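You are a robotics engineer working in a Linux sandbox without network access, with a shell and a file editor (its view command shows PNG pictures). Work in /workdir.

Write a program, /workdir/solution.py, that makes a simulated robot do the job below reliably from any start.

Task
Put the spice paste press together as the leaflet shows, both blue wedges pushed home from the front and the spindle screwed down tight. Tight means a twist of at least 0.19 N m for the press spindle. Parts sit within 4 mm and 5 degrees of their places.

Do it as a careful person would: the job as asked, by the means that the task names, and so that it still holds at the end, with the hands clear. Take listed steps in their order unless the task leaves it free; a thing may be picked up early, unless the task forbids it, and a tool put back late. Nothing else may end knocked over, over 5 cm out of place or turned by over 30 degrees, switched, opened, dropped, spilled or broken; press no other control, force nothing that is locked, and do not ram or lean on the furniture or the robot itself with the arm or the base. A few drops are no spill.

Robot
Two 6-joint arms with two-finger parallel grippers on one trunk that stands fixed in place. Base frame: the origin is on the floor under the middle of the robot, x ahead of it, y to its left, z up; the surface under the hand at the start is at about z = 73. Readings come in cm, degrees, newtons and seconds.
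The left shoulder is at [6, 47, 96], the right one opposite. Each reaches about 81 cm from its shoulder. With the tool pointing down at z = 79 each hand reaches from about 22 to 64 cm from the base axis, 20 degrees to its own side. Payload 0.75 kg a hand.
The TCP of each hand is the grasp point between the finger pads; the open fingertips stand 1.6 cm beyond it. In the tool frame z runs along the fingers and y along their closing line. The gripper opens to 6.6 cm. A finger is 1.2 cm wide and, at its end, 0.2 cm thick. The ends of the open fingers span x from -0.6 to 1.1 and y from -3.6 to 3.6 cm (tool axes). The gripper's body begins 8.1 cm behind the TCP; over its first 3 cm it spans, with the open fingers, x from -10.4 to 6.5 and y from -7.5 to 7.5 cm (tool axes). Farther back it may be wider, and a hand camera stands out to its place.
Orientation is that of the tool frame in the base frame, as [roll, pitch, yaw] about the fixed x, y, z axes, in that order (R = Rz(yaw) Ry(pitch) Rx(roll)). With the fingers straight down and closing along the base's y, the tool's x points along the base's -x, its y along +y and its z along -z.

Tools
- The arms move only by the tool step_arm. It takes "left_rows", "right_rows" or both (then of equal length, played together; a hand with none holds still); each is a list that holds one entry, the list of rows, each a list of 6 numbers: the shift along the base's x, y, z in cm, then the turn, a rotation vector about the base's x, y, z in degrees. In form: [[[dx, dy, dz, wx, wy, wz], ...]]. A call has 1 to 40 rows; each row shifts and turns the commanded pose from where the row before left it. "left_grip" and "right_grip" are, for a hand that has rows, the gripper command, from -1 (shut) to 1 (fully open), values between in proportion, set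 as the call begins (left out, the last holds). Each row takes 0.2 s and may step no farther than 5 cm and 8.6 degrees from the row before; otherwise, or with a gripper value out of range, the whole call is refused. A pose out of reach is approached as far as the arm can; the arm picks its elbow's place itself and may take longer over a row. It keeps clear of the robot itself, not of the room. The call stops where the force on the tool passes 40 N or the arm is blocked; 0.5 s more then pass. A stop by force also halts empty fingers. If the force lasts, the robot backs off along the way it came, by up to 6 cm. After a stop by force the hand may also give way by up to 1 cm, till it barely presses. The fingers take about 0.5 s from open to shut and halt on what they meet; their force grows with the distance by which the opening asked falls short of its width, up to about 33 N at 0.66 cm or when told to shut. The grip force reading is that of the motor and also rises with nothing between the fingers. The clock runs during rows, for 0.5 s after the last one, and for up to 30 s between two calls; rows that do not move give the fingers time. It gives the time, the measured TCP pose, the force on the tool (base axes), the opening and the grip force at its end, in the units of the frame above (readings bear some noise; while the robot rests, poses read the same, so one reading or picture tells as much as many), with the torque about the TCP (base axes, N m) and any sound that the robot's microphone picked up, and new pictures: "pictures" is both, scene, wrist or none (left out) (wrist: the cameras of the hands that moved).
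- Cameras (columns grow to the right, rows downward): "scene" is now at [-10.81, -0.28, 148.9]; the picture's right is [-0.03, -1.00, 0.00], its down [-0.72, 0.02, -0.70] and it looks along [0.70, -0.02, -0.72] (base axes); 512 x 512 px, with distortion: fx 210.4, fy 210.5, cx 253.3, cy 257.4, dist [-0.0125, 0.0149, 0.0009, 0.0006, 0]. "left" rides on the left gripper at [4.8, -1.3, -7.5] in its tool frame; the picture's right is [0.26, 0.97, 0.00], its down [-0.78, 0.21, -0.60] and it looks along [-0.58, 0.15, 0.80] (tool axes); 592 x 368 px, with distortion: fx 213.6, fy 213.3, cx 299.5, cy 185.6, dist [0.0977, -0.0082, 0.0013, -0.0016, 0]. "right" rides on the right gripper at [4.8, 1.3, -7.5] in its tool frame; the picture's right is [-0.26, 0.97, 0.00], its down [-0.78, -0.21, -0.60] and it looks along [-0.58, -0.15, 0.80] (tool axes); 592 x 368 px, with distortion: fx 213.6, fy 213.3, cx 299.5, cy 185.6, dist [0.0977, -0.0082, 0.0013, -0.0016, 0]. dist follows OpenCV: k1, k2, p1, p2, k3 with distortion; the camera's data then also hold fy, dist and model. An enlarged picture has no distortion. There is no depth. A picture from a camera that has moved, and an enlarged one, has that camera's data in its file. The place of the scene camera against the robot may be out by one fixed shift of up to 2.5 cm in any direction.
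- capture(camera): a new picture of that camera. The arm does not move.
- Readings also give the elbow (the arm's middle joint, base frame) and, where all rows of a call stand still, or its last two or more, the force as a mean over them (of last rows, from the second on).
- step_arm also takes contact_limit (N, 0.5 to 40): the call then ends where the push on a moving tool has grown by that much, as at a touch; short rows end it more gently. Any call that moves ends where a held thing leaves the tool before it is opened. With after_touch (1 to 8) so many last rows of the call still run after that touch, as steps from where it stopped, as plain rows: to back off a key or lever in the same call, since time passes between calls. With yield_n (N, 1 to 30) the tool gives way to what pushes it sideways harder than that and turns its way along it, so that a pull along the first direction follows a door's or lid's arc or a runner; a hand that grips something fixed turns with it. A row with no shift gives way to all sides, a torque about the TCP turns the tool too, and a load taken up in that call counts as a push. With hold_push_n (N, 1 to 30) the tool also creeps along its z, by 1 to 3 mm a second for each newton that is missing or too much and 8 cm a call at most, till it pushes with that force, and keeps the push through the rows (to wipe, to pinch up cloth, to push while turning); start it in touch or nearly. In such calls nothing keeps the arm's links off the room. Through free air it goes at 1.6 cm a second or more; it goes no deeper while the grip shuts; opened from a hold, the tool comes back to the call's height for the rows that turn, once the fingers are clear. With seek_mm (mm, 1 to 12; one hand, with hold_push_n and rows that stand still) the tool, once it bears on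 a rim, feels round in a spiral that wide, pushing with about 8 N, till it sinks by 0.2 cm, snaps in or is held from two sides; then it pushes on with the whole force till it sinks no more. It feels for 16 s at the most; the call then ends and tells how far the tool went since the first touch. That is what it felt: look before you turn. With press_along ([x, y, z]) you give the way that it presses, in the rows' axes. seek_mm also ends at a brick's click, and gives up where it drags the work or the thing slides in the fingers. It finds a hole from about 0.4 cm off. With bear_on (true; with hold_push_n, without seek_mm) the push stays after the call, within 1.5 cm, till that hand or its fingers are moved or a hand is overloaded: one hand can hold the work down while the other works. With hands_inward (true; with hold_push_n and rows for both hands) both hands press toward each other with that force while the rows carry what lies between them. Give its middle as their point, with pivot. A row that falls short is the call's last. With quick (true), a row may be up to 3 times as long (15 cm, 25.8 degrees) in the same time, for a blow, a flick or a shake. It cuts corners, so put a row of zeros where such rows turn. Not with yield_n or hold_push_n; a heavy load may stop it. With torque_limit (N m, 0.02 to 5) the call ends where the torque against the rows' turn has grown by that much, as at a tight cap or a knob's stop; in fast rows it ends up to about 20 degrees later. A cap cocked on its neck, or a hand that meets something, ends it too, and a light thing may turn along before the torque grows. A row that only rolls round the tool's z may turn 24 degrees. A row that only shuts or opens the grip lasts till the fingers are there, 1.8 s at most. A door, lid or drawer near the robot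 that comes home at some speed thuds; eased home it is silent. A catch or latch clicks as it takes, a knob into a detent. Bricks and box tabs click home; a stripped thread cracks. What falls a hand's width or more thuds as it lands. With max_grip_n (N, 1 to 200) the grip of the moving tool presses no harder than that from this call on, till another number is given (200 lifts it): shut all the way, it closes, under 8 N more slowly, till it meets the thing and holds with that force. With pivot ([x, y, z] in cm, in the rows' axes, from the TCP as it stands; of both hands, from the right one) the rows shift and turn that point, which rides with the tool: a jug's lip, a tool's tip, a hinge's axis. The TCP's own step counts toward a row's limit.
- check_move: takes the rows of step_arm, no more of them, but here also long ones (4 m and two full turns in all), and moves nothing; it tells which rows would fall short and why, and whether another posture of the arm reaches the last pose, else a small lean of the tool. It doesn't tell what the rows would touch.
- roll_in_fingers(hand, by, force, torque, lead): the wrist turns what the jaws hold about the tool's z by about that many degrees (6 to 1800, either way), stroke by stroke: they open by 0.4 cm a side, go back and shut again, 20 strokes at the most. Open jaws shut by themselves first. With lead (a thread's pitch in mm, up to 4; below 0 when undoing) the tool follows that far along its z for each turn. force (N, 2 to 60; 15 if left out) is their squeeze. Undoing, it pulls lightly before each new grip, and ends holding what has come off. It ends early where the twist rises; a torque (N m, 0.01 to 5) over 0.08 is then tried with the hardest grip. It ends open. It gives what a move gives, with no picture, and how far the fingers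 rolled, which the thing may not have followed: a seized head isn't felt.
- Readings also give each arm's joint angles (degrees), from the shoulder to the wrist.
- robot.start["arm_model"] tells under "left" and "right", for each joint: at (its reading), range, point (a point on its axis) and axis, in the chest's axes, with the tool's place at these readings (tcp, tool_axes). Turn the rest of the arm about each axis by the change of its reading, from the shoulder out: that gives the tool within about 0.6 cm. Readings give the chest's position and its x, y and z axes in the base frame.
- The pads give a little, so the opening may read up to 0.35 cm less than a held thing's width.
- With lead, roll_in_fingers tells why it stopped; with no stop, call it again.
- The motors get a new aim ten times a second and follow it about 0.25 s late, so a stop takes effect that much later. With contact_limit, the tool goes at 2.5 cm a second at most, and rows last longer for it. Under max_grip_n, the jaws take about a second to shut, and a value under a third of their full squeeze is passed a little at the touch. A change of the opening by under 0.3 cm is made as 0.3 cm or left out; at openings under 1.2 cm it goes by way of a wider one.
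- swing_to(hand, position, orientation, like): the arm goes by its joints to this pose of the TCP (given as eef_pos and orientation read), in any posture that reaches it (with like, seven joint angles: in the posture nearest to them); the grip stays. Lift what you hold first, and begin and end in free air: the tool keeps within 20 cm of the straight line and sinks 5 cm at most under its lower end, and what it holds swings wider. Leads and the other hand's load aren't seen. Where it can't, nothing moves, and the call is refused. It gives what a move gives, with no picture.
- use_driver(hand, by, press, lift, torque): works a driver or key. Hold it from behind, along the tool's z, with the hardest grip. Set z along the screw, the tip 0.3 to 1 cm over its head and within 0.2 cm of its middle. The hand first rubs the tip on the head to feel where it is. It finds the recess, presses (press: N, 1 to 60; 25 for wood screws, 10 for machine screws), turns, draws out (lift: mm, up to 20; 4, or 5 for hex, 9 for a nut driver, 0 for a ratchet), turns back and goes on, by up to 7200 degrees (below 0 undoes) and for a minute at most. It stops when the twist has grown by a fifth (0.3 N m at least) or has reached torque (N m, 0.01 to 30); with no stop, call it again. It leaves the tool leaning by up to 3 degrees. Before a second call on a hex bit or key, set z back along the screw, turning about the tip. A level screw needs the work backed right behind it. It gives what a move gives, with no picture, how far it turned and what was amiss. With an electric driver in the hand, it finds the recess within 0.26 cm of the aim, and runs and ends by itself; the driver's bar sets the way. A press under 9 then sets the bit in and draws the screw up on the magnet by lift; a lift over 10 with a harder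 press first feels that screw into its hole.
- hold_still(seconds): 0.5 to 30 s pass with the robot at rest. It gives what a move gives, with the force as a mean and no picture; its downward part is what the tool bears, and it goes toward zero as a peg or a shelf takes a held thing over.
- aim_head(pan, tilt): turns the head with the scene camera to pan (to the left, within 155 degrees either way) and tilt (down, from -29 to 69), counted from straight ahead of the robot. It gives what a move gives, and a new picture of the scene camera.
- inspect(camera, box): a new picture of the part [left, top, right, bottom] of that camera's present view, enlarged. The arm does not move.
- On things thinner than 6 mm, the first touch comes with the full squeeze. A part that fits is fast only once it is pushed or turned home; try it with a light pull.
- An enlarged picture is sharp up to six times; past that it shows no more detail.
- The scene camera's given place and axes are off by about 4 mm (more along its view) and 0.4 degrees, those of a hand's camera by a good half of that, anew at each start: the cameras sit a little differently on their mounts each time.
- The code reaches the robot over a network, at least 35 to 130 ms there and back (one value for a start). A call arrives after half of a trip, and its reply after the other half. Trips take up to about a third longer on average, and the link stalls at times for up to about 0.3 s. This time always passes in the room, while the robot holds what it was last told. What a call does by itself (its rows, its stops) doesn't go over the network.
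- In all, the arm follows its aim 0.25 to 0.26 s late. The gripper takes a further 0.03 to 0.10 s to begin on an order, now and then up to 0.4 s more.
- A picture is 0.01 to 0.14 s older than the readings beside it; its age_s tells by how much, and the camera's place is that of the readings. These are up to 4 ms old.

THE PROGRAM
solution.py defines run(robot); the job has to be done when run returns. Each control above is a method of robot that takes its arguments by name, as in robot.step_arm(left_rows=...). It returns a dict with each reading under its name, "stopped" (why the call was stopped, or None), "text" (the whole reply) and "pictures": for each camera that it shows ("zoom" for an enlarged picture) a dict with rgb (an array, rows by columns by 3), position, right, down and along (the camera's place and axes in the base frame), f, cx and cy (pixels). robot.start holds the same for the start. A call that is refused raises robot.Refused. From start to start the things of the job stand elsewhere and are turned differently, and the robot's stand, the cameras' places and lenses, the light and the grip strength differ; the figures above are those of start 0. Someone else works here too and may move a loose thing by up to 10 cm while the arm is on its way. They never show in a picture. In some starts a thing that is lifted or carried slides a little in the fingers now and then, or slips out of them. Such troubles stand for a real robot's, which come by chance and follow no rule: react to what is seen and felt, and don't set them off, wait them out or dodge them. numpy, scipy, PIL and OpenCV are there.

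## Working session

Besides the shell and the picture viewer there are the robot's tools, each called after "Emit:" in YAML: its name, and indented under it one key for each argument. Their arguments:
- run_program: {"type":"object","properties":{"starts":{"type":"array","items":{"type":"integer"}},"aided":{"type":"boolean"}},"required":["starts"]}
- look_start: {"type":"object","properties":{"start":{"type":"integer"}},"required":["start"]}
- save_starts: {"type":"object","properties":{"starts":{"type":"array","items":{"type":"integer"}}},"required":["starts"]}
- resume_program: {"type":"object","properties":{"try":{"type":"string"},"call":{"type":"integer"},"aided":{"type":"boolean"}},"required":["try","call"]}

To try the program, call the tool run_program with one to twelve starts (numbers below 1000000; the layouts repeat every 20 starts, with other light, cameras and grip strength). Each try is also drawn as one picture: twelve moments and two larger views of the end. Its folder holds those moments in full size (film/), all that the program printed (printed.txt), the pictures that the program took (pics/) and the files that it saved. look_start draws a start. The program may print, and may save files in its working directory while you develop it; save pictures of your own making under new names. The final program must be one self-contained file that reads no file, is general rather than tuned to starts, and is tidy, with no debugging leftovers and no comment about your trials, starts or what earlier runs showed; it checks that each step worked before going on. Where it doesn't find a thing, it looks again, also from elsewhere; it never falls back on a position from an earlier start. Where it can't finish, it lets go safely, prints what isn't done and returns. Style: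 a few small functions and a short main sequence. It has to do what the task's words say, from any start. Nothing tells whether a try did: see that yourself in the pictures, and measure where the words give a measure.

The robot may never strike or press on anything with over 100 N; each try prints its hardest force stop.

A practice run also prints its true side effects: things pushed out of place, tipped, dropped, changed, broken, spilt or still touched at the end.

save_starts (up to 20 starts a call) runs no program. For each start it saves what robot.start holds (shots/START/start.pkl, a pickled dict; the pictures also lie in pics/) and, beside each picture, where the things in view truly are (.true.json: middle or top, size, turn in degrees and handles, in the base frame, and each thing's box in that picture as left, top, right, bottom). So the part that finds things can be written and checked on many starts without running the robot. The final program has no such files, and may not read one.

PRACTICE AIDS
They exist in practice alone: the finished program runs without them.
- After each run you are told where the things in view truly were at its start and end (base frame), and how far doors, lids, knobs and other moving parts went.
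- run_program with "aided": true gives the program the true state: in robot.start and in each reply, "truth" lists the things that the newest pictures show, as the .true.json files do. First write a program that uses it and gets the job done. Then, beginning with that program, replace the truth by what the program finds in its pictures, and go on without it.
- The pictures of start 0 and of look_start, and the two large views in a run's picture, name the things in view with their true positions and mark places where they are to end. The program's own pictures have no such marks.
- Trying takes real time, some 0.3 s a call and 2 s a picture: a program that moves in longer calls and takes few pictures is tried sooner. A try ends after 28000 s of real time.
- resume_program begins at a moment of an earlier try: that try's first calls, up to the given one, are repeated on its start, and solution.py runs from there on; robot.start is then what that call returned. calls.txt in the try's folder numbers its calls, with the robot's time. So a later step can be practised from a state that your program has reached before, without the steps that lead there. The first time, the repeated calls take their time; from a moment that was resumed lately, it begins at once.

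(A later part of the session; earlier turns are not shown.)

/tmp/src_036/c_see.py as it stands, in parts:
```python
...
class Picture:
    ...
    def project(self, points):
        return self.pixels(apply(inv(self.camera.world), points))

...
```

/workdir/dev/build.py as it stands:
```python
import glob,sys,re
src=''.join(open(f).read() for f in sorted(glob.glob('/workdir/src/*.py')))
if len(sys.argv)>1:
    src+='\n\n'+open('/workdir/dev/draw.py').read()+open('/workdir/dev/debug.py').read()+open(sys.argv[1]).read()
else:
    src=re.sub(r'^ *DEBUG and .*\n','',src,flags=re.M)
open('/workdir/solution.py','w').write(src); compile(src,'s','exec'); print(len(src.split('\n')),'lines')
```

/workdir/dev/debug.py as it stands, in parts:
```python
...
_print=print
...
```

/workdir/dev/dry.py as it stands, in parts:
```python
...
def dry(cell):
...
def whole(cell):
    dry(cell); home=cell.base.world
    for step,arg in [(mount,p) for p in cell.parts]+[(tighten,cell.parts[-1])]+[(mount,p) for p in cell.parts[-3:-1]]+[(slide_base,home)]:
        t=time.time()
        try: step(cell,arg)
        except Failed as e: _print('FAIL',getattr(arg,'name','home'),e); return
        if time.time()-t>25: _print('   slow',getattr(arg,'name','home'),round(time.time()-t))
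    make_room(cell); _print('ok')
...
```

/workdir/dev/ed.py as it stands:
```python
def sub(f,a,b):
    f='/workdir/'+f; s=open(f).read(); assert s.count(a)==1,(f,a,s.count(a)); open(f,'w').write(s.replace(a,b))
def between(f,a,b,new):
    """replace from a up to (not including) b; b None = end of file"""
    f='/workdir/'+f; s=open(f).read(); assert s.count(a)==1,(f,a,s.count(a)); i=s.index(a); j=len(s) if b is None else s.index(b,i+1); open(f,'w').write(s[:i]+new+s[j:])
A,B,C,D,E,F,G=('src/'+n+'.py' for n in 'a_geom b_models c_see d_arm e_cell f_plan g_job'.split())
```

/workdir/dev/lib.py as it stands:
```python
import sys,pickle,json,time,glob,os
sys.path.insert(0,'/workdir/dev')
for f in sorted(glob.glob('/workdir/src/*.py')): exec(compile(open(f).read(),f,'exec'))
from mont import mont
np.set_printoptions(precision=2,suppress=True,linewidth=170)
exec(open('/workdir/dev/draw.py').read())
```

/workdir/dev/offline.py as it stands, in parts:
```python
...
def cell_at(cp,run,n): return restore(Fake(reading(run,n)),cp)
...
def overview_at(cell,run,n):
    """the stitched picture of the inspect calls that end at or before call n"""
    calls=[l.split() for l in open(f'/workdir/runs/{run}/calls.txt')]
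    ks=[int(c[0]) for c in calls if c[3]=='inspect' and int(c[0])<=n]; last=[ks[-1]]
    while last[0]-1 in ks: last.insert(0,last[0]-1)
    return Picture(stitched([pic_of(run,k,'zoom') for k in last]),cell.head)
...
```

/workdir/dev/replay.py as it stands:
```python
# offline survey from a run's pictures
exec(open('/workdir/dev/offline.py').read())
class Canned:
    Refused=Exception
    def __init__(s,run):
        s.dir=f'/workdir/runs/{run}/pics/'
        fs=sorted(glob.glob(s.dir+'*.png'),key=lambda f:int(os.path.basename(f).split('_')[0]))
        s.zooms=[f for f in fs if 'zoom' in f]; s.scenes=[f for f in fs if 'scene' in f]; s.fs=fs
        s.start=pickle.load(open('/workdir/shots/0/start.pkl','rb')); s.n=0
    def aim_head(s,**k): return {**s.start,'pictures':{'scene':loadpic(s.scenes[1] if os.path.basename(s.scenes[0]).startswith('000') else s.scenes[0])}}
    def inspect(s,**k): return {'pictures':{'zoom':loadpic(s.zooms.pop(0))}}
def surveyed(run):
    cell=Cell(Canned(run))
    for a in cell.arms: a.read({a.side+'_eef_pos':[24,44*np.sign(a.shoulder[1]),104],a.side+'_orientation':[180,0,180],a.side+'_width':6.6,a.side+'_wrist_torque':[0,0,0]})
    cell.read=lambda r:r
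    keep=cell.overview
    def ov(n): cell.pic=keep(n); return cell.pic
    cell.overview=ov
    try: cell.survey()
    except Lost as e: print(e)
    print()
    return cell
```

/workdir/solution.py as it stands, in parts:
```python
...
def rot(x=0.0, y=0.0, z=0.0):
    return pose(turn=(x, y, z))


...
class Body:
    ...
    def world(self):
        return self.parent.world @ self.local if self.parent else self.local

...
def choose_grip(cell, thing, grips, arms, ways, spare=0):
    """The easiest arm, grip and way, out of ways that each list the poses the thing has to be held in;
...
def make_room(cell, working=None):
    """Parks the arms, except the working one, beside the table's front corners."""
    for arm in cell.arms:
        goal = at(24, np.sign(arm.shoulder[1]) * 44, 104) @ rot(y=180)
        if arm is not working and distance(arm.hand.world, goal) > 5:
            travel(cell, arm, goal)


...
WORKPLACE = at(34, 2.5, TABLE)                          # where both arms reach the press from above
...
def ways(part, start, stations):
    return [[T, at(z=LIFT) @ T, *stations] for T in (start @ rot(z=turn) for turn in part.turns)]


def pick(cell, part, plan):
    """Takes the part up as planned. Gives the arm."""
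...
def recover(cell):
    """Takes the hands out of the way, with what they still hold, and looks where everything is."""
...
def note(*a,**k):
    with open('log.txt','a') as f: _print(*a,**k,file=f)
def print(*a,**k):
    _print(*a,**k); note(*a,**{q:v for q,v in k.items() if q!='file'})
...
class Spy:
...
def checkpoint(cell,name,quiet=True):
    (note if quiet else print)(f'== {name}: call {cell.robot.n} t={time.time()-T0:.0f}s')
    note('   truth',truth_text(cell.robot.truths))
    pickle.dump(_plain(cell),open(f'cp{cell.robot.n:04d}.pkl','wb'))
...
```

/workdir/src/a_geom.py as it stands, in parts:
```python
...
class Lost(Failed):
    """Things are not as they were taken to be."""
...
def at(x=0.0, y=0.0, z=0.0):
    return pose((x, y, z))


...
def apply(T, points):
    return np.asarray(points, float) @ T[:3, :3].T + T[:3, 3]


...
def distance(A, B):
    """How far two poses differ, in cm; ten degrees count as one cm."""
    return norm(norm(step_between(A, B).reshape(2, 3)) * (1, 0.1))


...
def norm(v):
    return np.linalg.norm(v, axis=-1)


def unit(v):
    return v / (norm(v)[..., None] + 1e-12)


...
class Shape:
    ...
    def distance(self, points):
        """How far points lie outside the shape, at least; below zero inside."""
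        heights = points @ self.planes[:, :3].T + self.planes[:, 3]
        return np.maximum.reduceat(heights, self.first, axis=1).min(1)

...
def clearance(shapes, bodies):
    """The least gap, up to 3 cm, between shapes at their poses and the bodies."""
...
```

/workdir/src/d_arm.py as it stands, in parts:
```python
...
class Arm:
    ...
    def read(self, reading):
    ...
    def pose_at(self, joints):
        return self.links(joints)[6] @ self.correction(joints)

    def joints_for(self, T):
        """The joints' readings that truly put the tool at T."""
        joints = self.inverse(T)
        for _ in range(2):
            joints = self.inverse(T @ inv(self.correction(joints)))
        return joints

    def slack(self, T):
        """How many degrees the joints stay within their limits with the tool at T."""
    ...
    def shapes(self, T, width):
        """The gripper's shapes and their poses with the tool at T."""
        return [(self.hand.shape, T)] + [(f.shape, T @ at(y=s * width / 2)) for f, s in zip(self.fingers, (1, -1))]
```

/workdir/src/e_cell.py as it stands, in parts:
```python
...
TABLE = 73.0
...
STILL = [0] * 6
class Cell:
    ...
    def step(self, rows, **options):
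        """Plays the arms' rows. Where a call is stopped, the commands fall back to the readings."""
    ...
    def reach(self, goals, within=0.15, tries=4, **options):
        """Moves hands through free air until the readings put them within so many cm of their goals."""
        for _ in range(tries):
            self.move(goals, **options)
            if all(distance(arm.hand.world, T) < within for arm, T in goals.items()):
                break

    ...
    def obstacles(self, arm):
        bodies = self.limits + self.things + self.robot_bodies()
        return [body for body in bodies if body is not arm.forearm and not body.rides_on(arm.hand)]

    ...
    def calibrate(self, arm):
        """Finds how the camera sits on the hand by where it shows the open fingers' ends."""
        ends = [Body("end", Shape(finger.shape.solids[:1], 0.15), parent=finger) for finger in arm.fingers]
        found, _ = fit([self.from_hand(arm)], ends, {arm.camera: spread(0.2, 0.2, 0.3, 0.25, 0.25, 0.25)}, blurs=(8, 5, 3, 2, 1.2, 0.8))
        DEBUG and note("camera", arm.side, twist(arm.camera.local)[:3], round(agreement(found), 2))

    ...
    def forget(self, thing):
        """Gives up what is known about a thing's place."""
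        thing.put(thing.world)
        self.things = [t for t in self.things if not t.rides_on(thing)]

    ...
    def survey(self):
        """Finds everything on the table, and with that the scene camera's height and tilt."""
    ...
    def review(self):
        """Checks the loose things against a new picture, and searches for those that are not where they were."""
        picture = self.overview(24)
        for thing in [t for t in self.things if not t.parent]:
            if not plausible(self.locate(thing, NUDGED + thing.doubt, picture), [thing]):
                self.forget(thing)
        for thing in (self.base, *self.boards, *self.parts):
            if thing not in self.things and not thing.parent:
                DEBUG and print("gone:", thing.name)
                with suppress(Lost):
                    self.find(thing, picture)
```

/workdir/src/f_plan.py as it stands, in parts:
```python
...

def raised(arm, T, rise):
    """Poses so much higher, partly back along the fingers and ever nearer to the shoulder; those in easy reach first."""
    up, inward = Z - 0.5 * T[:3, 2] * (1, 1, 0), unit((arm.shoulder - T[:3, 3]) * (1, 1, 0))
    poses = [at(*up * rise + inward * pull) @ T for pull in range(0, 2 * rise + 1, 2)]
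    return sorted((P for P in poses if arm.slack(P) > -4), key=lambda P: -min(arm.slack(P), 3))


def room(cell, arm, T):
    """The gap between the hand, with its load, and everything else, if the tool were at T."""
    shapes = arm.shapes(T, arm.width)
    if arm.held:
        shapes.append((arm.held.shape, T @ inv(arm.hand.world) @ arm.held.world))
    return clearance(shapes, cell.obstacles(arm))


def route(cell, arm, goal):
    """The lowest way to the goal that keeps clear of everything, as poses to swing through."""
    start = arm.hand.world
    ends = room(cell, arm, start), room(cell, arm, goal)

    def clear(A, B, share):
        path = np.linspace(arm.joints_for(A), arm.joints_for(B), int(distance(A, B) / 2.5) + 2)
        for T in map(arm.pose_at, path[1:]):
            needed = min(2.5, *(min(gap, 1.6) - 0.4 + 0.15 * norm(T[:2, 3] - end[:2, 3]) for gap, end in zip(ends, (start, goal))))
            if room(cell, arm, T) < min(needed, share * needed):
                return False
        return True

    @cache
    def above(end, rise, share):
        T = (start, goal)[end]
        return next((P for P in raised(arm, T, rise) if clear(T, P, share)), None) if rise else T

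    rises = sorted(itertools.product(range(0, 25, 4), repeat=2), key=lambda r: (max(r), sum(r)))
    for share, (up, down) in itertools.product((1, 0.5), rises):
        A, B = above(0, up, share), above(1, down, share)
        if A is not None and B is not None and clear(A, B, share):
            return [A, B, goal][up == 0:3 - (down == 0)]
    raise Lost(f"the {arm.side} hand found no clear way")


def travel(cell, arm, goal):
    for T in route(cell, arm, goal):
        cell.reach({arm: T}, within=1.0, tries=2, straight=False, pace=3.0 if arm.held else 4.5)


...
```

```bash
cd /workdir; cat > /tmp/e.py <<'E'
exec(open('/workdir/dev/ed.py').read())
between(F,'def raised(arm, T, rise):','def room(','''def raised(arm, T):
    """The pose, and ever higher ones: partly back along the fingers, as much nearer to the shoulder
    as the reach needs, or nearer still."""
    up, inward = Z - 0.5 * T[:3, 2] * (1, 1, 0), unit((arm.shoulder - T[:3, 3]) * (1, 1, 0))
    above = []
    for rise in range(4, 25, 4):
        poses = [at(*up * rise + inward * pull) @ T for pull in range(0, rise + 1, 2)]
        above.append(next((P for P in poses if arm.slack(P) > 3), poses[-1]))
    return [T] + [P for P in above + [at(*inward * 8) @ P for P in above] if arm.slack(P) > -4]


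''')
between(F,'    @cache\n','def travel(','''    @cache
    def leads_off(end, k, share):
        return clear(above[end][0], above[end][k], share)

    pairs = sorted(np.ndindex(*map(len, above)), key=lambda pair: (max(pair), sum(pair)))
    for share, (up, down) in itertools.product((1, 0.5), pairs):
        if leads_off(0, up, share) and leads_off(1, down, share) and clear(above[0][up], above[1][down], share):
            return [above[0][up], above[1][down], goal][up == 0:3 - (down == 0)]
    raise Lost(f"the {arm.side} hand found no clear way")


''')
sub(F,'''    ends = room(cell, arm, start), room(cell, arm, goal)
''','''    ends = room(cell, arm, start), room(cell, arm, goal)
    above = raised(arm, start), raised(arm, goal)
''')
E
python3 /tmp/e.py; for r in 035_start22 036_start35; do ( time OMP_NUM_THREADS=1 python3 dev/dry.py $r ) 2>&1 | tail -n +2 | head -3 > /tmp/$r.txt & done; wait; cat /tmp/035_start22.txt /tmp/036_start35.txt
```

```text
FAIL red block the right hand found no clear way

real	0m26.447s
FAIL red block the right hand found no clear way

real	0m28.937s
```

```bash
cd /workdir; cat > /tmp/r2.py <<'E'
__name__='x'
exec(open('/workdir/dev/dry.py').read())
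cell=surveyed(sys.argv[1])
rr=route
def route(cell,arm,goal):
    try: return rr(cell,arm,goal)
    except Lost:
        def rooms(T):
            r=[(float(round(clearance(arm.shapes(T,arm.width),[b]),1)),b.name) for b in cell.obstacles(arm)]
            return [x for x in sorted(r)[:3] if x[0]<3]
        for P in raised(arm,goal):
            path = np.linspace(arm.joints_for(goal), arm.joints_for(P), int(distance(goal, P) / 2.5) + 2)
            _print(P[:3,3],[round(float(room(cell,arm,arm.pose_at(q))),1) for q in path])
        raise
whole(cell)
E
OMP_NUM_THREADS=1 python3 /tmp/r2.py 035_start22 | tail -n +2
```

```text
[ 50.13 -32.04  86.29] [1.0, 1.0]
[ 50.39 -32.02  90.29] [1.0, -0.9, -1.6]
[ 50.65 -32.01  94.29] [1.0, -0.8, -1.7, -1.6, -1.7]
[ 50.91 -31.99  98.29] [1.0, -1.2, -1.9, -1.7, -1.1, 1.2]
[ 51.17 -31.97 102.29] [1.0, -1.1, -2.2, -2.2, -1.7, 0.6, 2.8, 3.0]
[ 51.43 -31.96 106.29] [1.0, -1.1, -2.3, -2.4, -1.9, 0.3, 2.4, 3.0, 3.0, 3.0]
[ 47.91 -33.22 110.29] [1.0, -1.2, -1.9, -1.7, -1.2, 1.1, 3.0, 3.0, 3.0, 3.0, 3.0]
[ 42.82 -34.59  90.29] [1.0, 0.3, 1.9, 3.0, 3.0]
[ 43.08 -34.57  94.29] [1.0, -0.1, 1.2, 2.5, 3.0, 3.0]
[ 43.34 -34.56  98.29] [1.0, -0.4, 0.5, 1.6, 2.7, 3.0, 3.0]
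[ 43.6  -34.54 102.29] [1.0, -0.7, -0.0, 0.8, 2.1, 3.0, 3.0, 3.0]
[ 43.86 -34.52 106.29] [1.0, -1.0, -0.7, -0.1, 0.8, 1.6, 2.9, 3.0, 3.0, 3.0]
[ 40.33 -35.79 110.29] [1.0, -1.0, -0.5, 0.1, 1.1, 2.0, 3.0, 3.0, 3.0, 3.0, 3.0, 3.0]
FAIL red block the right hand found no clear way
```

```bash
cd /workdir; cat > /tmp/e.py <<'E'
exec(open('/workdir/dev/ed.py').read())
sub(F,'''    above = []
    for rise''','''    above = [T]
    for rise''')
sub(F,'''    return [T] + [P for P in above + [at(*inward * 8) @ P for P in above] if arm.slack(P) > -4]''','''    return [P for P in above + [at(*inward * 8) @ P for P in above] if P is T or arm.slack(P) > -4]''')
E
python3 /tmp/e.py; for r in 035_start22 036_start35; do ( time OMP_NUM_THREADS=1 python3 dev/dry.py $r ) 2>&1 | tail -n +2 | head -3 > /tmp/$r.txt & done; wait; cat /tmp/035_start22.txt /tmp/036_start35.txt
```

```text
ok

real	0m34.192s
ok

real	0m33.736s
```

```bash
cd /workdir; python3 - <<'E'
import json,glob
f=glob.glob('/workdir/shots/0/pics/*scene*.true.json')[0]
d=json.load(open(f)); d=d['things'] if isinstance(d,dict) else d
for t in d[:3]: print(t)
E
cat > dev/t4.py <<'E'
def drop(cell,part,rng):
    plan=choose_grip(cell,part,part.grips,cell.arms,ways(part,part.world,[]))
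    if not plan: return
    arm=pick(cell,part,plan)
    if rng.random()<0.6: T=at(*rng.normal(0,0.2,2),rng.uniform(-2.0,0))@arm.hand.world@rot(*rng.normal(0,1.5,3))
    else:
        way=unit((WORKPLACE[:3,3]-part.world[:3,3])*(1,1,0))
        T=at(*way*rng.uniform(2,14)+Z*rng.uniform(3,6))@arm.hand.world@rot(*rng.normal(0,(4,4,15)))
    cell.reach({arm:T},within=1)
    z=part.world[2,3]
    cell.forget(part); arm.held=None
    cell.step({arm:[STILL]*5},**{arm.side+'_grip':1})
    note('dropped',part.name,'from %.1f'%(z-TABLE))
    return z
@guarded
def run(robot,spy):
    cell=spy[0]=Cell(Spy(robot))
    make_room(cell)
    for arm in cell.arms: cell.calibrate(arm)
    cell.survey(); note()
    cell.home=cell.base.world
    rng=np.random.default_rng(int(robot.start['left_eef_pos'][0]*100))
    order=[1,2,9,11,int(rng.choice([0,7,8])),int(rng.choice([3,5]))]
    for k in rng.permutation(order):
        part=cell.parts[k]
        try:
            if drop(cell,part,rng) is None: continue
        except Failed as e:
            note('trouble',e); recover(cell); continue
        make_room(cell); cell.review(); checkpoint(cell,'dropped %d'%k)
        pickle.dump(cell.robot.truths,open(f'truth{cell.robot.n:04d}.pkl','wb'))
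E
sed -i 's/DEBUG and print("gone:"/DEBUG and note("gone:"/' src/e_cell.py; python3 dev/build.py dev/t4.py; grep -n "^DEBUG\|DEBUG *=" solution.py | head
```

```text
{'name': 'paste press base', 'centre': [52.0, 2.0, 80.7], 'size': [24.0, 14.0, 15.4], 'yaw': -90.0, 'tilt': 0, 'foot_top_z': [73.0, 88.4], 'box': [219, 246, 273, 283]}
{'name': 'mould frame', 'centre': [64.2, 37.5, 75.5], 'size': [15.0, 10.4, 3.4], 'yaw': -90.0, 'tilt': 0, 'foot_top_z': [73.8, 77.2], 'box': [157, 241, 193, 261]}
{'name': 'long divider', 'centre': [54.5, 37.5, 75.5], 'size': [14.1, 0.4, 3.4], 'yaw': -90.0, 'tilt': 0, 'foot_top_z': [73.8, 77.2], 'box': [154, 262, 186, 268]}
1698 lines
1580:DEBUG=True
```

Emit:
run_program:
  starts: [0,1,2,3,4,5,6,7,8,9]
  aided: true

```text
start 0: the program ran to its end; ended at 280 s after 137 calls; force stops 1, the hardest at 40 N; side effects: none; picture: runs/037_start0/film.png
truly, at the start (base frame, cm): paste press base middle [52.0, 2.0, 80.7], turned -90.0 degrees; mould frame middle [64.2, 37.5, 75.5], turned -90.0 degrees; long divider middle [54.5, 37.5, 75.5], turned -90.0 degrees; short divider middle [48.8, 37.5, 75.5], turned -90.0 degrees; red press block middle [48.4, -17.4, 76.1], turned 2.0 degrees; red press block middle [49.0, -32.2, 76.1], turned 2.0 degrees; black press block middle [48.7, -24.8, 76.1], turned 2.0 degrees; black press block middle [49.3, -39.6, 76.1], turned 2.0 degrees; pressure plate middle [66.0, -27.7, 74.9], turned -88.0 degrees; press beam middle [57.5, -28.1, 74.9], turned -88.0 degrees; locking wedge middle [51.9, 25.0, 74.7], turned -90.0 degrees; locking wedge middle [51.9, 19.8, 74.7], turned -90.0 degrees; press spindle middle [64.5, 22.0, 77.9], turned -90.0 degrees; parts board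 middle [58.0, 31.5, 75.4], turned -90.0 degrees; parts board middle [57.5, -28.1, 73.4], turned -88.0 degrees
truly, at the end (base frame, cm): paste press base middle [52.0, 2.0, 80.7], turned -90.0 degrees; mould frame middle [61.0, 31.1, 76.1], turned -93.0 degrees; long divider middle [55.7, 36.7, 75.5], turned -93.0 degrees; short divider middle [41.4, 22.8, 73.2], turned -111.0 degrees; red press block middle [51.0, -18.9, 76.1], turned 2.0 degrees; red press block middle [49.0, -32.2, 76.1], turned 2.0 degrees; black press block middle [48.7, -24.8, 76.1], turned 2.0 degrees; black press block middle [49.3, -39.6, 76.1], turned 2.0 degrees; pressure plate middle [66.0, -27.7, 74.9], turned -88.0 degrees; press beam middle [57.5, -28.1, 74.9], turned -88.0 degrees; locking wedge middle [53.0, 24.0, 74.7], turned -88.0 degrees; locking wedge middle [52.2, 19.1, 74.7], turned -93.0 degrees; press spindle middle [64.8, 20.7, 77.9], turned -77.0 degrees
truly, parts that move: second towel arm turns from 0 (shut) to 122 (open) degrees: 77 at the start, 77 to 77 on the way, 77 at the end

start 1: the program ran to its end; ended at 166 s after 74 calls; force stops 2, the hardest at 50 N; side effects: rp plate is still touched; rp plate does not stay where it was left; picture: runs/037_start1/film.png
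truly, at the start (base frame, cm): paste press base middle [52.0, -3.0, 80.7], turned -90.0 degrees; mould frame middle [64.2, 32.5, 75.5], turned -90.0 degrees; long divider middle [54.5, 32.5, 75.5], turned -90.0 degrees; short divider middle [48.8, 32.5, 75.5], turned -90.0 degrees; red press block middle [49.8, -24.8, 76.1], turned -4.0 degrees; red press block middle [48.8, -39.6, 76.1], turned -4.0 degrees; black press block middle [49.3, -32.2, 76.1], turned -4.0 degrees; black press block middle [48.4, -47.0, 76.1], turned -4.0 degrees; pressure plate middle [66.2, -37.0, 74.9], turned -94.0 degrees; press beam middle [57.8, -36.5, 74.9], turned -94.0 degrees; locking wedge middle [51.9, 20.0, 74.7], turned -90.0 degrees; locking wedge middle [51.9, 14.8, 74.7], turned -90.0 degrees; press spindle middle [64.5, 17.0, 77.9], turned -90.0 degrees
truly, at the end (base frame, cm): paste press base middle [52.0, -3.0, 80.7], turned -90.0 degrees; mould frame middle [64.2, 33.2, 75.5], turned -91.0 degrees; long divider middle [54.5, 32.5, 75.5], turned -90.0 degrees; short divider middle [48.8, 32.5, 75.5], turned -90.0 degrees; red press block middle [49.8, -24.8, 76.1], turned -4.0 degrees; red press block middle [48.8, -39.6, 76.1], turned -4.0 degrees; black press block middle [49.3, -32.2, 76.1], turned -4.0 degrees; black press block middle [48.4, -47.0, 76.1], turned -4.0 degrees; pressure plate middle [65.0, -37.6, 78.0], turned -91.0 degrees; press beam middle [57.8, -36.5, 74.9], turned -94.0 degrees; locking wedge middle [49.3, 17.1, 74.7], turned -102.0 degrees; locking wedge middle [51.8, 14.8, 74.7], turned -90.0 degrees; press spindle middle [60.9, 23.1, 76.9], turned 149.0 degrees; parts board middle [57.8, -36.5, 73.4], turned -94.0 degrees; glass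 cloth middle [86.5, -24.2, 88.1], its own corners [[96.3, -30.5, 77.9], [78.7, -16.7, 77.7], [77.6, -17.9, 77.9], [94.5, -32.1, 78.0]], 13% lying open; pot cloth middle [85.6, -48.4, 95.2], its own corners [[93.9, -40.3, 86.4], [76.3, -53.2, 85.0], [77.0, -56.2, 87.3], [95.1, -42.8, 85.7]], 14% lying open
truly, parts that move: second towel arm turns from 0 (shut) to 122 (open) degrees: 77 at the start, 77 to 77 on the way, 77 at the end
EXC Lost('stopped in row 7 (right hand): the force on the tool passed its limit at 50 N (the readings are from after the stop)')

start 2: the program ran to its end; ended at 291 s after 151 calls; force stops 0; side effects: none; picture: runs/037_start2/film.png
truly, at the start (base frame, cm): paste press base middle [52.0, 2.0, 80.7], turned -90.0 degrees; mould frame middle [64.2, 37.5, 75.5], turned -90.0 degrees; long divider middle [54.5, 37.5, 75.5], turned -90.0 degrees; short divider middle [48.8, 37.5, 75.5], turned -90.0 degrees; red press block middle [48.3, -17.2, 76.1], turned 4.0 degrees; red press block middle [49.2, -32.0, 76.1], turned 4.0 degrees; black press block middle [48.8, -24.6, 76.1], turned 4.0 degrees; black press block middle [49.7, -39.4, 76.1], turned 4.0 degrees; pressure plate middle [66.2, -27.2, 74.9], turned -86.0 degrees; press beam middle [57.7, -27.8, 74.9], turned -86.0 degrees; locking wedge middle [51.9, 25.0, 74.7], turned -90.0 degrees; locking wedge middle [51.9, 19.8, 74.7], turned -90.0 degrees; press spindle middle [64.5, 22.0, 77.9], turned -90.0 degrees; parts board middle [57.7, -27.8, 73.4], turned -86.0 degrees
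truly, at the end (base frame, cm): paste press base middle [51.4, 3.7, 80.7], turned -93.0 degrees; mould frame middle [64.2, 37.5, 75.5], turned -90.0 degrees; long divider middle [54.5, 37.1, 75.5], turned -90.0 degrees; short divider middle [50.8, 37.3, 74.7], turned -90.0 degrees; red press block middle [48.3, -17.3, 76.1], turned 4.0 degrees; red press block middle [49.2, -32.0, 76.1], turned 4.0 degrees; black press block middle [48.8, -24.6, 76.1], turned 4.0 degrees; black press block middle [49.6, -39.6, 76.1], turned 3.0 degrees; pressure plate middle [66.2, -27.2, 74.9], turned -86.0 degrees; press beam middle [55.7, -19.3, 75.9], turned -78.0 degrees; locking wedge middle [51.8, 25.0, 74.7], turned -90.0 degrees; locking wedge middle [51.9, 19.8, 74.7], turned -89.0 degrees; press spindle middle [64.4, 21.9, 77.9], turned -88.0 degrees
truly, parts that move: second towel arm turns from 0 (shut) to 122 (open) degrees: 77 at the start, 77 to 77 on the way, 77 at the end

start 3: the program ran to its end; ended at 241 s after 126 calls; force stops 0; side effects: none; picture: runs/037_start3/film.png
truly, at the start (base frame, cm): paste press base middle [52.0, 7.0, 80.7], turned -90.0 degrees; mould frame middle [64.2, 42.5, 75.5], turned -90.0 degrees; long divider middle [54.5, 42.5, 75.5], turned -90.0 degrees; short divider middle [48.8, 42.5, 75.5], turned -90.0 degrees; red press block middle [50.3, -14.6, 76.1], turned -7.0 degrees; red press block middle [48.4, -29.3, 76.1], turned -7.0 degrees; black press block middle [49.4, -21.9, 76.1], turned -7.0 degrees; black press block middle [47.5, -36.6, 76.1], turned -7.0 degrees; pressure plate middle [65.9, -27.8, 74.9], turned -97.0 degrees; press beam middle [57.5, -26.7, 74.9], turned -97.0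 degrees; locking wedge middle [51.9, 30.0, 74.7], turned -90.0 degrees; locking wedge middle [51.9, 24.8, 74.7], turned -90.0 degrees; press spindle middle [64.5, 27.0, 77.9], turned -90.0 degrees; parts board middle [58.0, 36.5, 75.4], turned -90.0 degrees; parts board middle [57.5, -26.7, 73.4], turned -97.0 degrees
truly, at the end (base frame, cm): paste press base middle [52.0, 7.0, 80.7], turned -90.0 degrees; mould frame middle [64.2, 42.5, 75.5], turned -90.0 degrees; long divider middle [54.5, 42.6, 75.5], turned -90.0 degrees; short divider middle [47.0, 42.3, 74.8], turned -90.0 degrees; red press block middle [50.3, -14.6, 76.1], turned -7.0 degrees; red press block middle [48.4, -29.3, 76.1], turned -7.0 degrees; black press block middle [49.4, -21.9, 76.1], turned -7.0 degrees; black press block middle [47.5, -36.6, 76.1], turned -7.0 degrees; pressure plate middle [65.9, -27.8, 74.9], turned -97.0 degrees; press beam middle [57.5, -26.7, 74.9], turned -97.0 degrees; locking wedge middle [52.3, 29.7, 74.7], turned -89.0 degrees; locking wedge middle [51.9, 24.8, 74.7], turned -90.0 degrees; press spindle middle [56.3, 26.9, 76.9], turned -91.0 degrees
truly, parts that move: second towel arm turns from 0 (shut) to 122 (open) degrees: 77 at the start, 77 to 77 on the way, 77 at the end

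start 4: the program ran to its end; ended at 267 s after 144 calls; force stops 1, the hardest at 40 N; side effects: none; picture: runs/037_start4/film.png
truly, at the start (base frame, cm): paste press base middle [57.0, 2.0, 80.7], turned -90.0 degrees; mould frame middle [69.2, 37.5, 75.5], turned -90.0 degrees; long divider middle [59.5, 37.5, 75.5], turned -90.0 degrees; short divider middle [53.8, 37.5, 75.5], turned -90.0 degrees; red press block middle [53.8, -17.9, 76.1], turned -2.0 degrees; red press block middle [53.3, -32.7, 76.1], turned -2.0 degrees; black press block middle [53.5, -25.3, 76.1], turned -2.0 degrees; black press block middle [53.0, -40.1, 76.1], turned -2.0 degrees; pressure plate middle [70.6, -29.6, 74.9], turned -92.0 degrees; press beam middle [62.1, -29.3, 74.9], turned -92.0 degrees; locking wedge middle [56.9, 25.0, 74.7], turned -90.0 degrees; locking wedge middle [56.9, 19.8, 74.7], turned -90.0 degrees; press spindle middle [69.5, 22.0, 77.9], turned -90.0 degrees; parts board middle [63.0, 31.5, 75.4], turned -90.0 degrees
truly, at the end (base frame, cm): paste press base middle [57.0, 2.0, 80.7], turned -90.0 degrees; mould frame middle [64.7, 33.4, 77.2], turned -72.0 degrees; long divider middle [57.7, 37.5, 75.5], turned -88.0 degrees; short divider middle [53.9, 37.4, 74.8], turned -88.0 degrees; red press block middle [53.8, -17.9, 76.1], turned -2.0 degrees; red press block middle [53.3, -32.7, 76.1], turned -2.0 degrees; black press block middle [53.5, -25.3, 76.1], turned -2.0 degrees; black press block middle [38.3, -22.5, 75.0], turned 96.0 degrees; pressure plate middle [70.6, -29.6, 74.9], turned -92.0 degrees; press beam middle [62.1, -29.3, 74.9], turned -92.0 degrees; locking wedge middle [49.7, 20.3, 74.2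], turned 158.0 degrees; locking wedge middle [55.8, 19.7, 74.7], turned -88.0 degrees; press spindle middle [61.0, 22.7, 76.0], turned -62.0 degrees
truly, parts that move: second towel arm turns from 0 (shut) to 122 (open) degrees: 77 at the start, 77 to 77 on the way, 77 at the end

start 5: the program ran to its end; ended at 289 s after 142 calls; force stops 0; side effects: none; picture: runs/037_start5/film.png
truly, at the start (base frame, cm): paste press base middle [52.0, 2.0, 80.7], turned -90.0 degrees; mould frame middle [64.2, 37.5, 75.5], turned -90.0 degrees; long divider middle [54.5, 37.5, 75.5], turned -90.0 degrees; short divider middle [48.8, 37.5, 75.5], turned -90.0 degrees; red press block middle [48.5, -17.0, 76.1], turned -1.0 degrees; red press block middle [48.3, -31.8, 76.1], turned -1.0 degrees; black press block middle [48.4, -24.4, 76.1], turned -1.0 degrees; black press block middle [48.2, -39.2, 76.1], turned -1.0 degrees; pressure plate middle [65.5, -28.3, 74.9], turned -91.0 degrees; press beam middle [57.0, -28.2, 74.9], turned -91.0 degrees; locking wedge middle [51.9, 25.0, 74.7], turned -90.0 degrees; locking wedge middle [51.9, 19.8, 74.7], turned -90.0 degrees; press spindle middle [64.5, 22.0, 77.9], turned -90.0 degrees; parts board middle [57.0, -28.2, 73.4], turned -91.0 degrees
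truly, at the end (base frame, cm): paste press base middle [52.0, 2.0, 80.7], turned -90.0 degrees; mould frame middle [64.1, 37.5, 75.5], turned -90.0 degrees; long divider middle [54.4, 37.0, 75.2], turned -71.0 degrees; short divider middle [46.6, 29.0, 74.0], turned -83.0 degrees; red press block middle [40.6, -16.3, 74.7], turned 39.0 degrees; red press block middle [48.3, -31.7, 76.1], turned -1.0 degrees; black press block middle [48.4, -24.4, 76.1], turned -1.0 degrees; black press block middle [48.2, -39.1, 76.1], turned -1.0 degrees; pressure plate middle [65.5, -28.3, 74.9], turned -91.0 degrees; press beam middle [54.1, -24.1, 74.9], turned -92.0 degrees; locking wedge middle [57.8, 26.0, 74.7], turned -92.0 degrees; locking wedge middle [51.7, 19.9, 74.7], turned -90.0 degrees; press spindle middle [64.4, 21.9, 77.9], turned -89.0 degrees
truly, parts that move: second towel arm turns from 0 (shut) to 122 (open) degrees: 77 at the start, 77 to 77 on the way, 77 at the end

start 6: the program ran to its end; ended at 234 s after 121 calls; force stops 0; side effects: none; picture: runs/037_start6/film.png
truly, at the start (base frame, cm): paste press base middle [52.0, 2.0, 80.7], turned -90.0 degrees; mould frame middle [64.7, 40.3, 75.5], turned -90.0 degrees; long divider middle [55.0, 40.2, 75.5], turned -90.0 degrees; short divider middle [49.3, 40.2, 75.5], turned -90.0 degrees; red press block middle [49.3, -16.4, 76.1], turned 0.0 degrees; red press block middle [49.3, -31.2, 76.1], turned 0.0 degrees; black press block middle [49.3, -23.8, 76.1], turned 0.0 degrees; black press block middle [49.3, -38.6, 76.1], turned 0.0 degrees; pressure plate middle [66.5, -27.5, 74.9], turned -90.0 degrees; press beam middle [58.0, -27.5, 74.9], turned -90.0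 degrees; locking wedge middle [52.5, 27.7, 74.7], turned -90.0 degrees; locking wedge middle [52.5, 22.5, 74.7], turned -90.0 degrees; press spindle middle [65.1, 24.8, 77.9], turned -90.0 degrees; parts board middle [58.6, 34.3, 75.4], turned -90.0 degrees
truly, at the end (base frame, cm): paste press base middle [52.0, 2.0, 80.7], turned -90.0 degrees; mould frame middle [64.8, 40.3, 75.5], turned -90.0 degrees; long divider middle [49.4, 28.2, 74.0], turned -103.0 degrees; short divider middle [49.4, 40.8, 75.5], turned -90.0 degrees; red press block middle [49.3, -16.4, 76.1], turned 0.0 degrees; red press block middle [49.3, -31.2, 76.1], turned 0.0 degrees; black press block middle [49.3, -23.8, 76.1], turned 0.0 degrees; black press block middle [36.6, -37.4, 75.3], turned -31.0 degrees; pressure plate middle [66.5, -27.5, 74.9], turned -90.0 degrees; press beam middle [58.0, -27.5, 74.9], turned -90.0 degrees; locking wedge middle [54.0, 27.4, 74.7], turned -97.0 degrees; locking wedge middle [52.9, 22.5, 74.7], turned -91.0 degrees; press spindle middle [65.1, 24.8, 77.9], turned -92.0 degrees
truly, parts that move: second towel arm turns from 0 (shut) to 122 (open) degrees: 77 at the start, 77 to 77 on the way, 77 at the end

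start 7: the program ran to its end; ended at 298 s after 144 calls; force stops 0; side effects: none; picture: runs/037_start7/film.png
truly, at the start (base frame, cm): paste press base middle [57.0, -3.0, 80.7], turned -90.0 degrees; mould frame middle [69.2, 32.5, 75.5], turned -90.0 degrees; long divider middle [59.5, 32.5, 75.5], turned -90.0 degrees; short divider middle [53.8, 32.5, 75.5], turned -90.0 degrees; red press block middle [54.4, -22.9, 76.1], turned -3.0 degrees; red press block middle [53.5, -37.7, 76.1], turned -3.0 degrees; black press block middle [54.0, -30.3, 76.1], turned -3.0 degrees; black press block middle [53.1, -45.1, 76.1], turned -3.0 degrees; pressure plate middle [70.9, -35.0, 74.9], turned -93.0 degrees; press beam middle [62.5, -34.5, 74.9], turned -93.0 degrees; locking wedge middle [56.9, 20.0, 74.7], turned -90.0 degrees; locking wedge middle [56.9, 14.8, 74.7], turned -90.0 degrees; press spindle middle [69.5, 17.0, 77.9], turned -90.0 degrees; parts board middle [62.5, -34.5, 73.4], turned -93.0 degrees
truly, at the end (base frame, cm): paste press base middle [57.0, -3.0, 80.7], turned -90.0 degrees; mould frame middle [59.2, 24.0, 77.2], turned -73.0 degrees; long divider middle [59.4, 32.5, 75.5], turned -90.0 degrees; short divider middle [49.6, 32.4, 73.7], turned -90.0 degrees; red press block middle [54.9, -22.7, 76.1], turned -5.0 degrees; red press block middle [53.5, -37.7, 76.1], turned -3.0 degrees; black press block middle [54.0, -30.3, 76.1], turned -3.0 degrees; black press block middle [53.1, -45.1, 76.1], turned -3.0 degrees; pressure plate middle [70.9, -35.0, 74.9], turned -93.0 degrees; press beam middle [62.5, -34.5, 74.9], turned -93.0 degrees; locking wedge middle [47.9, 14.4, 73.9], turned -142.0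 degrees; locking wedge middle [56.2, 15.1, 74.7], turned -110.0 degrees; press spindle middle [53.1, 13.5, 76.0], turned -84.0 degrees
truly, parts that move: second towel arm turns from 0 (shut) to 122 (open) degrees: 77 at the start, 77 to 77 on the way, 77 at the end

start 8: the program ran to its end; ended at 278 s after 146 calls; force stops 0; side effects: none; picture: runs/037_start8/film.png
truly, at the start (base frame, cm): paste press base middle [57.0, 2.0, 80.7], turned -90.0 degrees; mould frame middle [69.2, 37.5, 75.5], turned -90.0 degrees; long divider middle [59.5, 37.5, 75.5], turned -90.0 degrees; short divider middle [53.8, 37.5, 75.5], turned -90.0 degrees; red press block middle [54.3, -19.2, 76.1], turned -5.0 degrees; red press block middle [53.0, -34.0, 76.1], turned -5.0 degrees; black press block middle [53.7, -26.6, 76.1], turned -5.0 degrees; black press block middle [52.4, -41.3, 76.1], turned -5.0 degrees; pressure plate middle [70.5, -31.8, 74.9], turned -95.0 degrees; press beam middle [62.0, -31.0, 74.9], turned -95.0 degrees; locking wedge middle [56.9, 25.0, 74.7], turned -90.0 degrees; locking wedge middle [56.9, 19.8, 74.7], turned -90.0 degrees; press spindle middle [69.5, 22.0, 77.9], turned -90.0 degrees; parts board middle [62.0, -31.0, 73.4], turned -95.0 degrees
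truly, at the end (base frame, cm): paste press base middle [57.0, 2.0, 80.7], turned -90.0 degrees; mould frame middle [69.1, 39.1, 75.5], turned -92.0 degrees; long divider middle [62.2, 37.5, 74.6], turned -92.0 degrees; short divider middle [48.1, 32.3, 73.2], turned -93.0 degrees; red press block middle [54.3, -19.2, 76.1], turned -5.0 degrees; red press block middle [53.0, -34.1, 76.1], turned -6.0 degrees; black press block middle [52.0, -29.8, 76.1], turned -7.0 degrees; black press block middle [52.1, -41.2, 76.1], turned -6.0 degrees; pressure plate middle [70.5, -31.8, 74.9], turned -95.0 degrees; press beam middle [54.2, -25.7, 75.9], turned -14.0 degrees; locking wedge middle [57.2, 24.6, 74.7], turned -91.0 degrees; locking wedge middle [56.9, 19.8, 74.7], turned -90.0 degrees; press spindle middle [66.5, 28.6, 76.9], turned 76.0 degrees
truly, parts that move: second towel arm turns from 0 (shut) to 122 (open) degrees: 77 at the start, 77 to 77 on the way, 77 at the end

start 9: the program ran to its end; ended at 292 s after 156 calls; force stops 0; side effects: none; picture: runs/037_start9/film.png
truly, at the start (base frame, cm): paste press base middle [52.0, 7.0, 80.7], turned -90.0 degrees; mould frame middle [64.2, 42.5, 75.5], turned -90.0 degrees; long divider middle [54.5, 42.5, 75.5], turned -90.0 degrees; short divider middle [48.8, 42.5, 75.5], turned -90.0 degrees; red press block middle [49.4, -13.2, 76.1], turned -2.0 degrees; red press block middle [48.9, -28.0, 76.1], turned -2.0 degrees; black press block middle [49.1, -20.6, 76.1], turned -2.0 degrees; black press block middle [48.7, -35.4, 76.1], turned -2.0 degrees; pressure plate middle [66.2, -24.9, 74.9], turned -92.0 degrees; press beam middle [57.7, -24.6, 74.9], turned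 -92.0 degrees; locking wedge middle [51.9, 30.0, 74.7], turned -90.0 degrees; locking wedge middle [51.9, 24.8, 74.7], turned -90.0 degrees; press spindle middle [64.5, 27.0, 77.9], turned -90.0 degrees; parts board middle [57.7, -24.6, 73.4], turned -92.0 degrees
truly, at the end (base frame, cm): paste press base middle [52.0, 7.0, 80.7], turned -90.0 degrees; mould frame middle [64.6, 42.3, 75.5], turned -90.0 degrees; long divider middle [56.4, 42.4, 74.8], turned -90.0 degrees; short divider middle [43.3, 34.8, 73.2], turned -93.0 degrees; red press block middle [43.1, -11.1, 75.8], turned -17.0 degrees; red press block middle [48.9, -28.0, 76.1], turned -2.0 degrees; black press block middle [49.2, -20.6, 76.1], turned -2.0 degrees; black press block middle [48.7, -35.4, 76.1], turned -2.0 degrees; pressure plate middle [66.2, -24.9, 74.9], turned -92.0 degrees; press beam middle [57.7, -24.6, 74.9], turned -92.0 degrees; locking wedge middle [52.4, 29.7, 74.7], turned -88.0 degrees; locking wedge middle [51.9, 24.8, 74.7], turned -90.0 degrees; press spindle middle [64.5, 27.0, 77.9], turned -92.0 degrees
truly, parts that move: second towel arm turns from 0 (shut) to 122 (open) degrees: 77 at the start, 77 to 77 on the way, 77 at the end
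```

```bash
cd /workdir; for s in 0 1 4; do grep -B4 -A1 '!!' runs/037_start$s/log.txt | grep -v truth | cut -c1-200; echo; done | head -50; cat > /tmp/v.py <<'E'
exec(open('/workdir/dev/offline.py').read())
ims=[]
for s in (0,2,3,4,5,7,8,9,6):
    run=f'037_start{s}'; cp=sorted(glob.glob(f'/workdir/runs/{run}/cp*.pkl'))[-1]; n=int(cp[-8:-4])
    cell=cell_at(cp,run,n); pic=overview_at(cell,run,n); c=cell.boards[int(cell.boards[1].world[1,3]>0)].world[:3,3]
    u,v=pic.project(c-(4,0,0)).astype(int); im=pic.rgb[max(v-130,0):,max(u-210,0):][:260,:420].astype(np.uint8)
    ims.append(cv2.copyMakeBorder(im,0,260-im.shape[0],0,420-im.shape[1],0))
cv2.imwrite('/tmp/a.jpg',np.vstack([np.hstack(ims[k:k+3]) for k in (0,3,6)])[:,:,::-1])
E
python3 /tmp/v.py
```

```text
    look@95 l [0.75/743] d[-0.01 -0.02 -0.02 -0.03  0.08 -0.02] s[0.15 0.36]
    look@100 l [0.75/577] d[ 0.03 -0.04  0.02 -0.06 -0.02  0.06] s[0.12 0.29]
closed 0.28 0.4
    look@103 l [0.72/297 held 0.53/37] d[ 0.01  0.02 -0.12  0.29 -0.32 -0.14] s[0.14 0.34] grasp[ 0.03  0.02 -0.01 -0.01  0.11  0.01]
   !! call 105 step_arm ['heard: thud']
dropped short divider from 11.9
--
grip long divider left at [ 0.   -2.05  3.8 ] x [ 0. -1.  0.] z [ 0.  0. -1.] q [-10.  43.  81.   0.  57.  78.] [-10.  38.  80.   0.  63.  78.] cost 0.70
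    look@118 l [0.73/912] d[0.04 0.15 0.02 0.31 0.15 0.2 ] s[0.21 0.48]
    look@120 l [0.73/660] d[ 0.01 -0.06  0.05 -0.3  -0.07 -0.07] s[0.15 0.34]
   !! call 123 step_arm ['stops so far: 1, the hardest at 40 N', 'stopped in row 6 (left hand): the force on the tool passed its limit at 40 N (the readings are from after the stop); the commanded pos
trouble stopped in row 6 (left hand): the force on the tool passed its limit at 40 N (the readings are from after the stop)

    look@63 r [0.74/475] d[-0.06 -0.01  0.01  0.05  0.03  0.01] s[0.16 0.37]
    look@68 r [0.79/370] d[-0.01 -0.02  0.01 -0.01  0.03 -0.12] s[0.12 0.28]
closed 2.52 2.6
    look@71 r [0.67/291 held 0.76/115] d[-0.03  0.05  0.05  0.24 -0.21  0.16] s[0.13 0.3 ] grasp[ 0.    0.01  0.01  0.24 -0.01 -0.02]
   !! call 73 step_arm ['stops so far: 1, the hardest at 40 N', 'stopped in row 3 (right hand): the force on the tool passed its limit at 40 N (the readings are from after the stop); the commanded pos
trouble stopped in row 3 (right hand): the force on the tool passed its limit at 40 N (the readings are from after the stop)
   !! call 74 step_arm ['stops so far: 2, the hardest at 50 N', 'stopped in row 7 (right hand): the force on the tool passed its limit at 50 N (the readings are from after the stop); the commanded pos
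Traceback (most recent call last):

grip long divider left at [ 0.   -2.75  3.8 ] x [0. 1. 0.] z [ 0.  0. -1.] q [ -7.  51.  65.  -0.  66. -96.] [ -7.  47.  63.  -0.  71. -96.] cost 0.70
    look@106 l [0.66/421] d[-0.08 -0.09 -0.02  0.28 -0.1  -0.05] s[0.33 0.72]
    look@111 l [0.61/469] d[ 0.03  0.03  0.06  0.19 -0.05  0.02] s[0.15 0.32]
   !! call 113 step_arm ['stops so far: 1, the hardest at 40 N', 'stopped in row 8 (left hand): the force on the tool passed its limit at 40 N (the readings are from after the stop); the commanded pos
trouble stopped in row 8 (left hand): the force on the tool passed its limit at 40 N (the readings are from after the stop)
```

View /tmp/a.jpg

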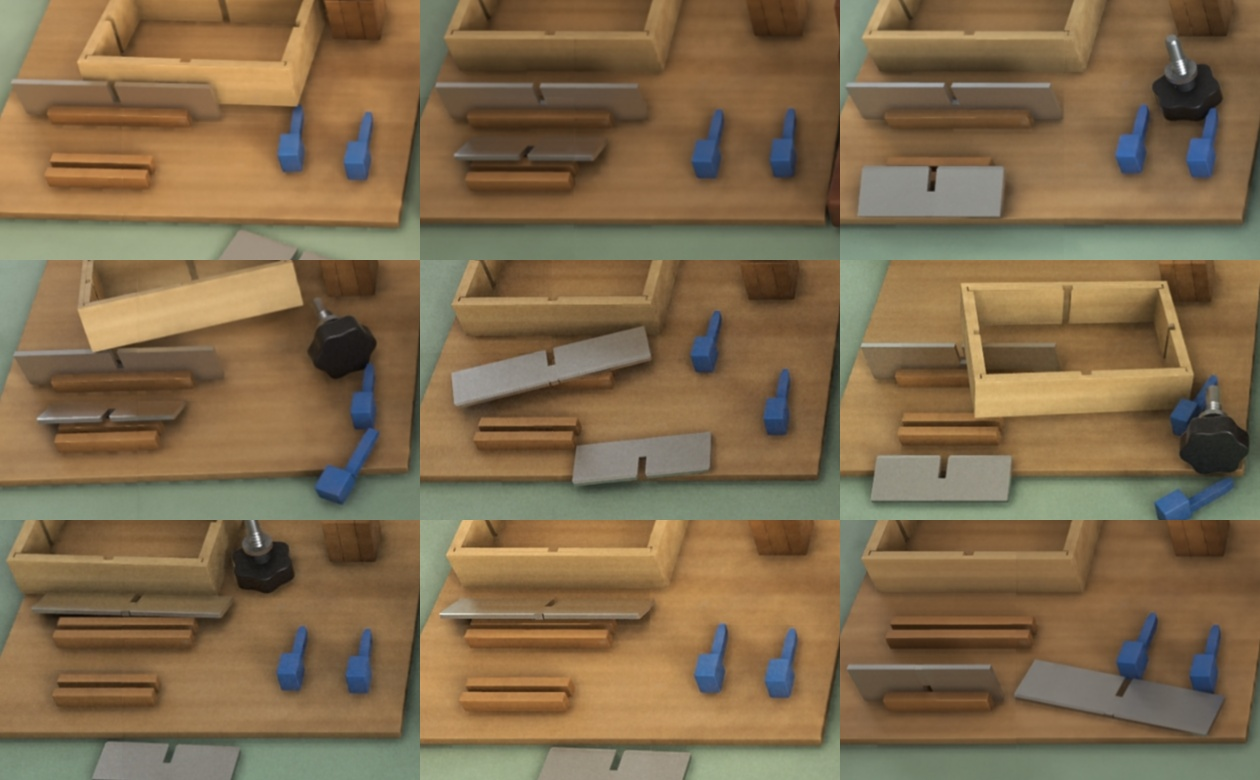

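```bash
cd /workdir; cat > dev/fallen.py <<'E'
# offline: search for dropped parts in the 037 pictures
exec(open('/workdir/dev/offline.py').read())
import re
NAMES={0:'mould frame',1:'long divider',2:'short divider',3:'red press block',5:'black press block',7:'pressure plate',8:'press beam',9:'locking wedge',11:'press spindle'}
def cases(starts):
    for s in starts:
        run=f'037_start{s}'
        for k,n in re.findall(r'== dropped (\d+): call (\d+)',open(f'/workdir/runs/{run}/log.txt').read()):
            yield run,int(k),int(n)
def truth_of(run,n,name):
    calls=pickle.load(open(f'/workdir/runs/{run}/calls.pkl','rb'))[0]; out={}
    for k,nm,a,r in calls:
        if n-4<k<=n and r.get('truth'):
            for t in (r['truth']['things'] if isinstance(r['truth'],dict) else r['truth']): out[t['name'],tuple(t['centre'])]=t
    return [t for t in out.values() if t['name']==name]
def load(run,k,n):
    cell=cell_at(f'/workdir/runs/{run}/cp{n:04d}.pkl',run,n); return cell,cell.parts[k],overview_at(cell,run,n)
def error(cell,part,run,k,n):
    off=np.array(truth_of(run,n,'paste press base')[0]['centre'])-apply(cell.base.world,cell.base.shape.middle)
    c=apply(part.world,part.shape.middle)+off; t=min(truth_of(run,n,NAMES[k]),key=lambda t:norm(t['centre']-c))
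    return c-t['centre'],t['tilt']
if __name__=='__main__':
    for run,k,n in cases(range(10)):
        cell=cell_at(f'/workdir/runs/{run}/cp{n:04d}.pkl',run,n); part=cell.parts[k]
        e,t=error(cell,part,run,k,n)
        _print(run[-1],part.name[:7],n,'tilt',t,np.round(e,1) if part in cell.things else 'LOST',end='; ')
E
python3 dev/fallen.py
```

```text
0 wedge 66 tilt 0 [0. 0. 0.]; 0 mould f 89 tilt 7 LOST; 0 short d 114 tilt 90 [ 36.6 -14.2   1.5]; 1 wedge 31 tilt 0 [-0.   0.1  0. ]; 1 spindle 55 tilt 180 LOST; 2 long di 32 tilt 0 [-0.   0.1 -0. ]; 2 black b 54 tilt 0 [-0.  -0.1 -0. ]; 2 beam 79 tilt 174 LOST; 2 spindle 103 tilt 0 [ 0.  0. -0.]; 2 wedge 130 tilt 0 [-0.1 -0.   0. ]; 2 short d 151 tilt 117 [ 28.1 -30.8  -0. ]; 3 wedge 33 tilt 0 [-0.2  0.   0. ]; 3 spindle 76 tilt 180 [-5.3 -2.   1. ]; 3 short d 100 tilt 119 LOST; 3 red blo 126 tilt 0 [ 0.1 -0.1 -0. ]; 4 spindle 32 tilt 90 LOST; 4 black b 57 tilt 0 LOST; 4 wedge 79 tilt 90 LOST; 4 mould f 102 tilt 20 LOST; 4 short d 144 tilt 119 LOST; 5 long di 30 tilt 90 [-0.  -0.   0.3]; 5 beam 53 tilt 0 [-0.1 -0.1  0. ]; 5 red blo 77 tilt 120 LOST; 5 short d 119 tilt 90 LOST; 5 spindle 142 tilt 0 [-0.1  0.1 -0. ]; 6 black b 30 tilt 0 [-0.  -0.1 -0. ]; 6 spindle 53 tilt 0 [-0.1  0.1 -0. ]; 6 wedge 77 tilt 0 [-0.1  0.   0. ]; 6 long di 99 tilt 90 LOST; 6 short d 121 tilt 0 [-0.1  0.1 -0. ]; 7 mould f 32 tilt 14 [ 1.8  1.4 -1.7]; 7 short d 55 tilt 3 LOST; 7 spindle 79 tilt 90 LOST; 7 red blo 122 tilt 0 [-0.2 -0.  -0. ]; 7 wedge 144 tilt 0 [-0.   0.1  0. ]; 8 spindle 30 tilt 180 LOST; 8 black b 53 tilt 0 [ 0.  -0.1 -0. ]; 8 long di 74 tilt 113 LOST; 8 wedge 96 tilt 0 [-0.1  0.1  0. ]; 8 beam 122 tilt 35 LOST; 8 short d 146 tilt 90 LOST; 9 long di 34 tilt 118 LOST; 9 wedge 57 tilt 0 [-0.1  0.1  0. ]; 9 mould f 82 tilt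 0 [-0.   0.1 -0. ]; 9 short d 108 tilt 90 LOST; 9 spindle 133 tilt 0 [ 0. -0. -0.]; 9 red blo 156 tilt 8 LOST; 
```

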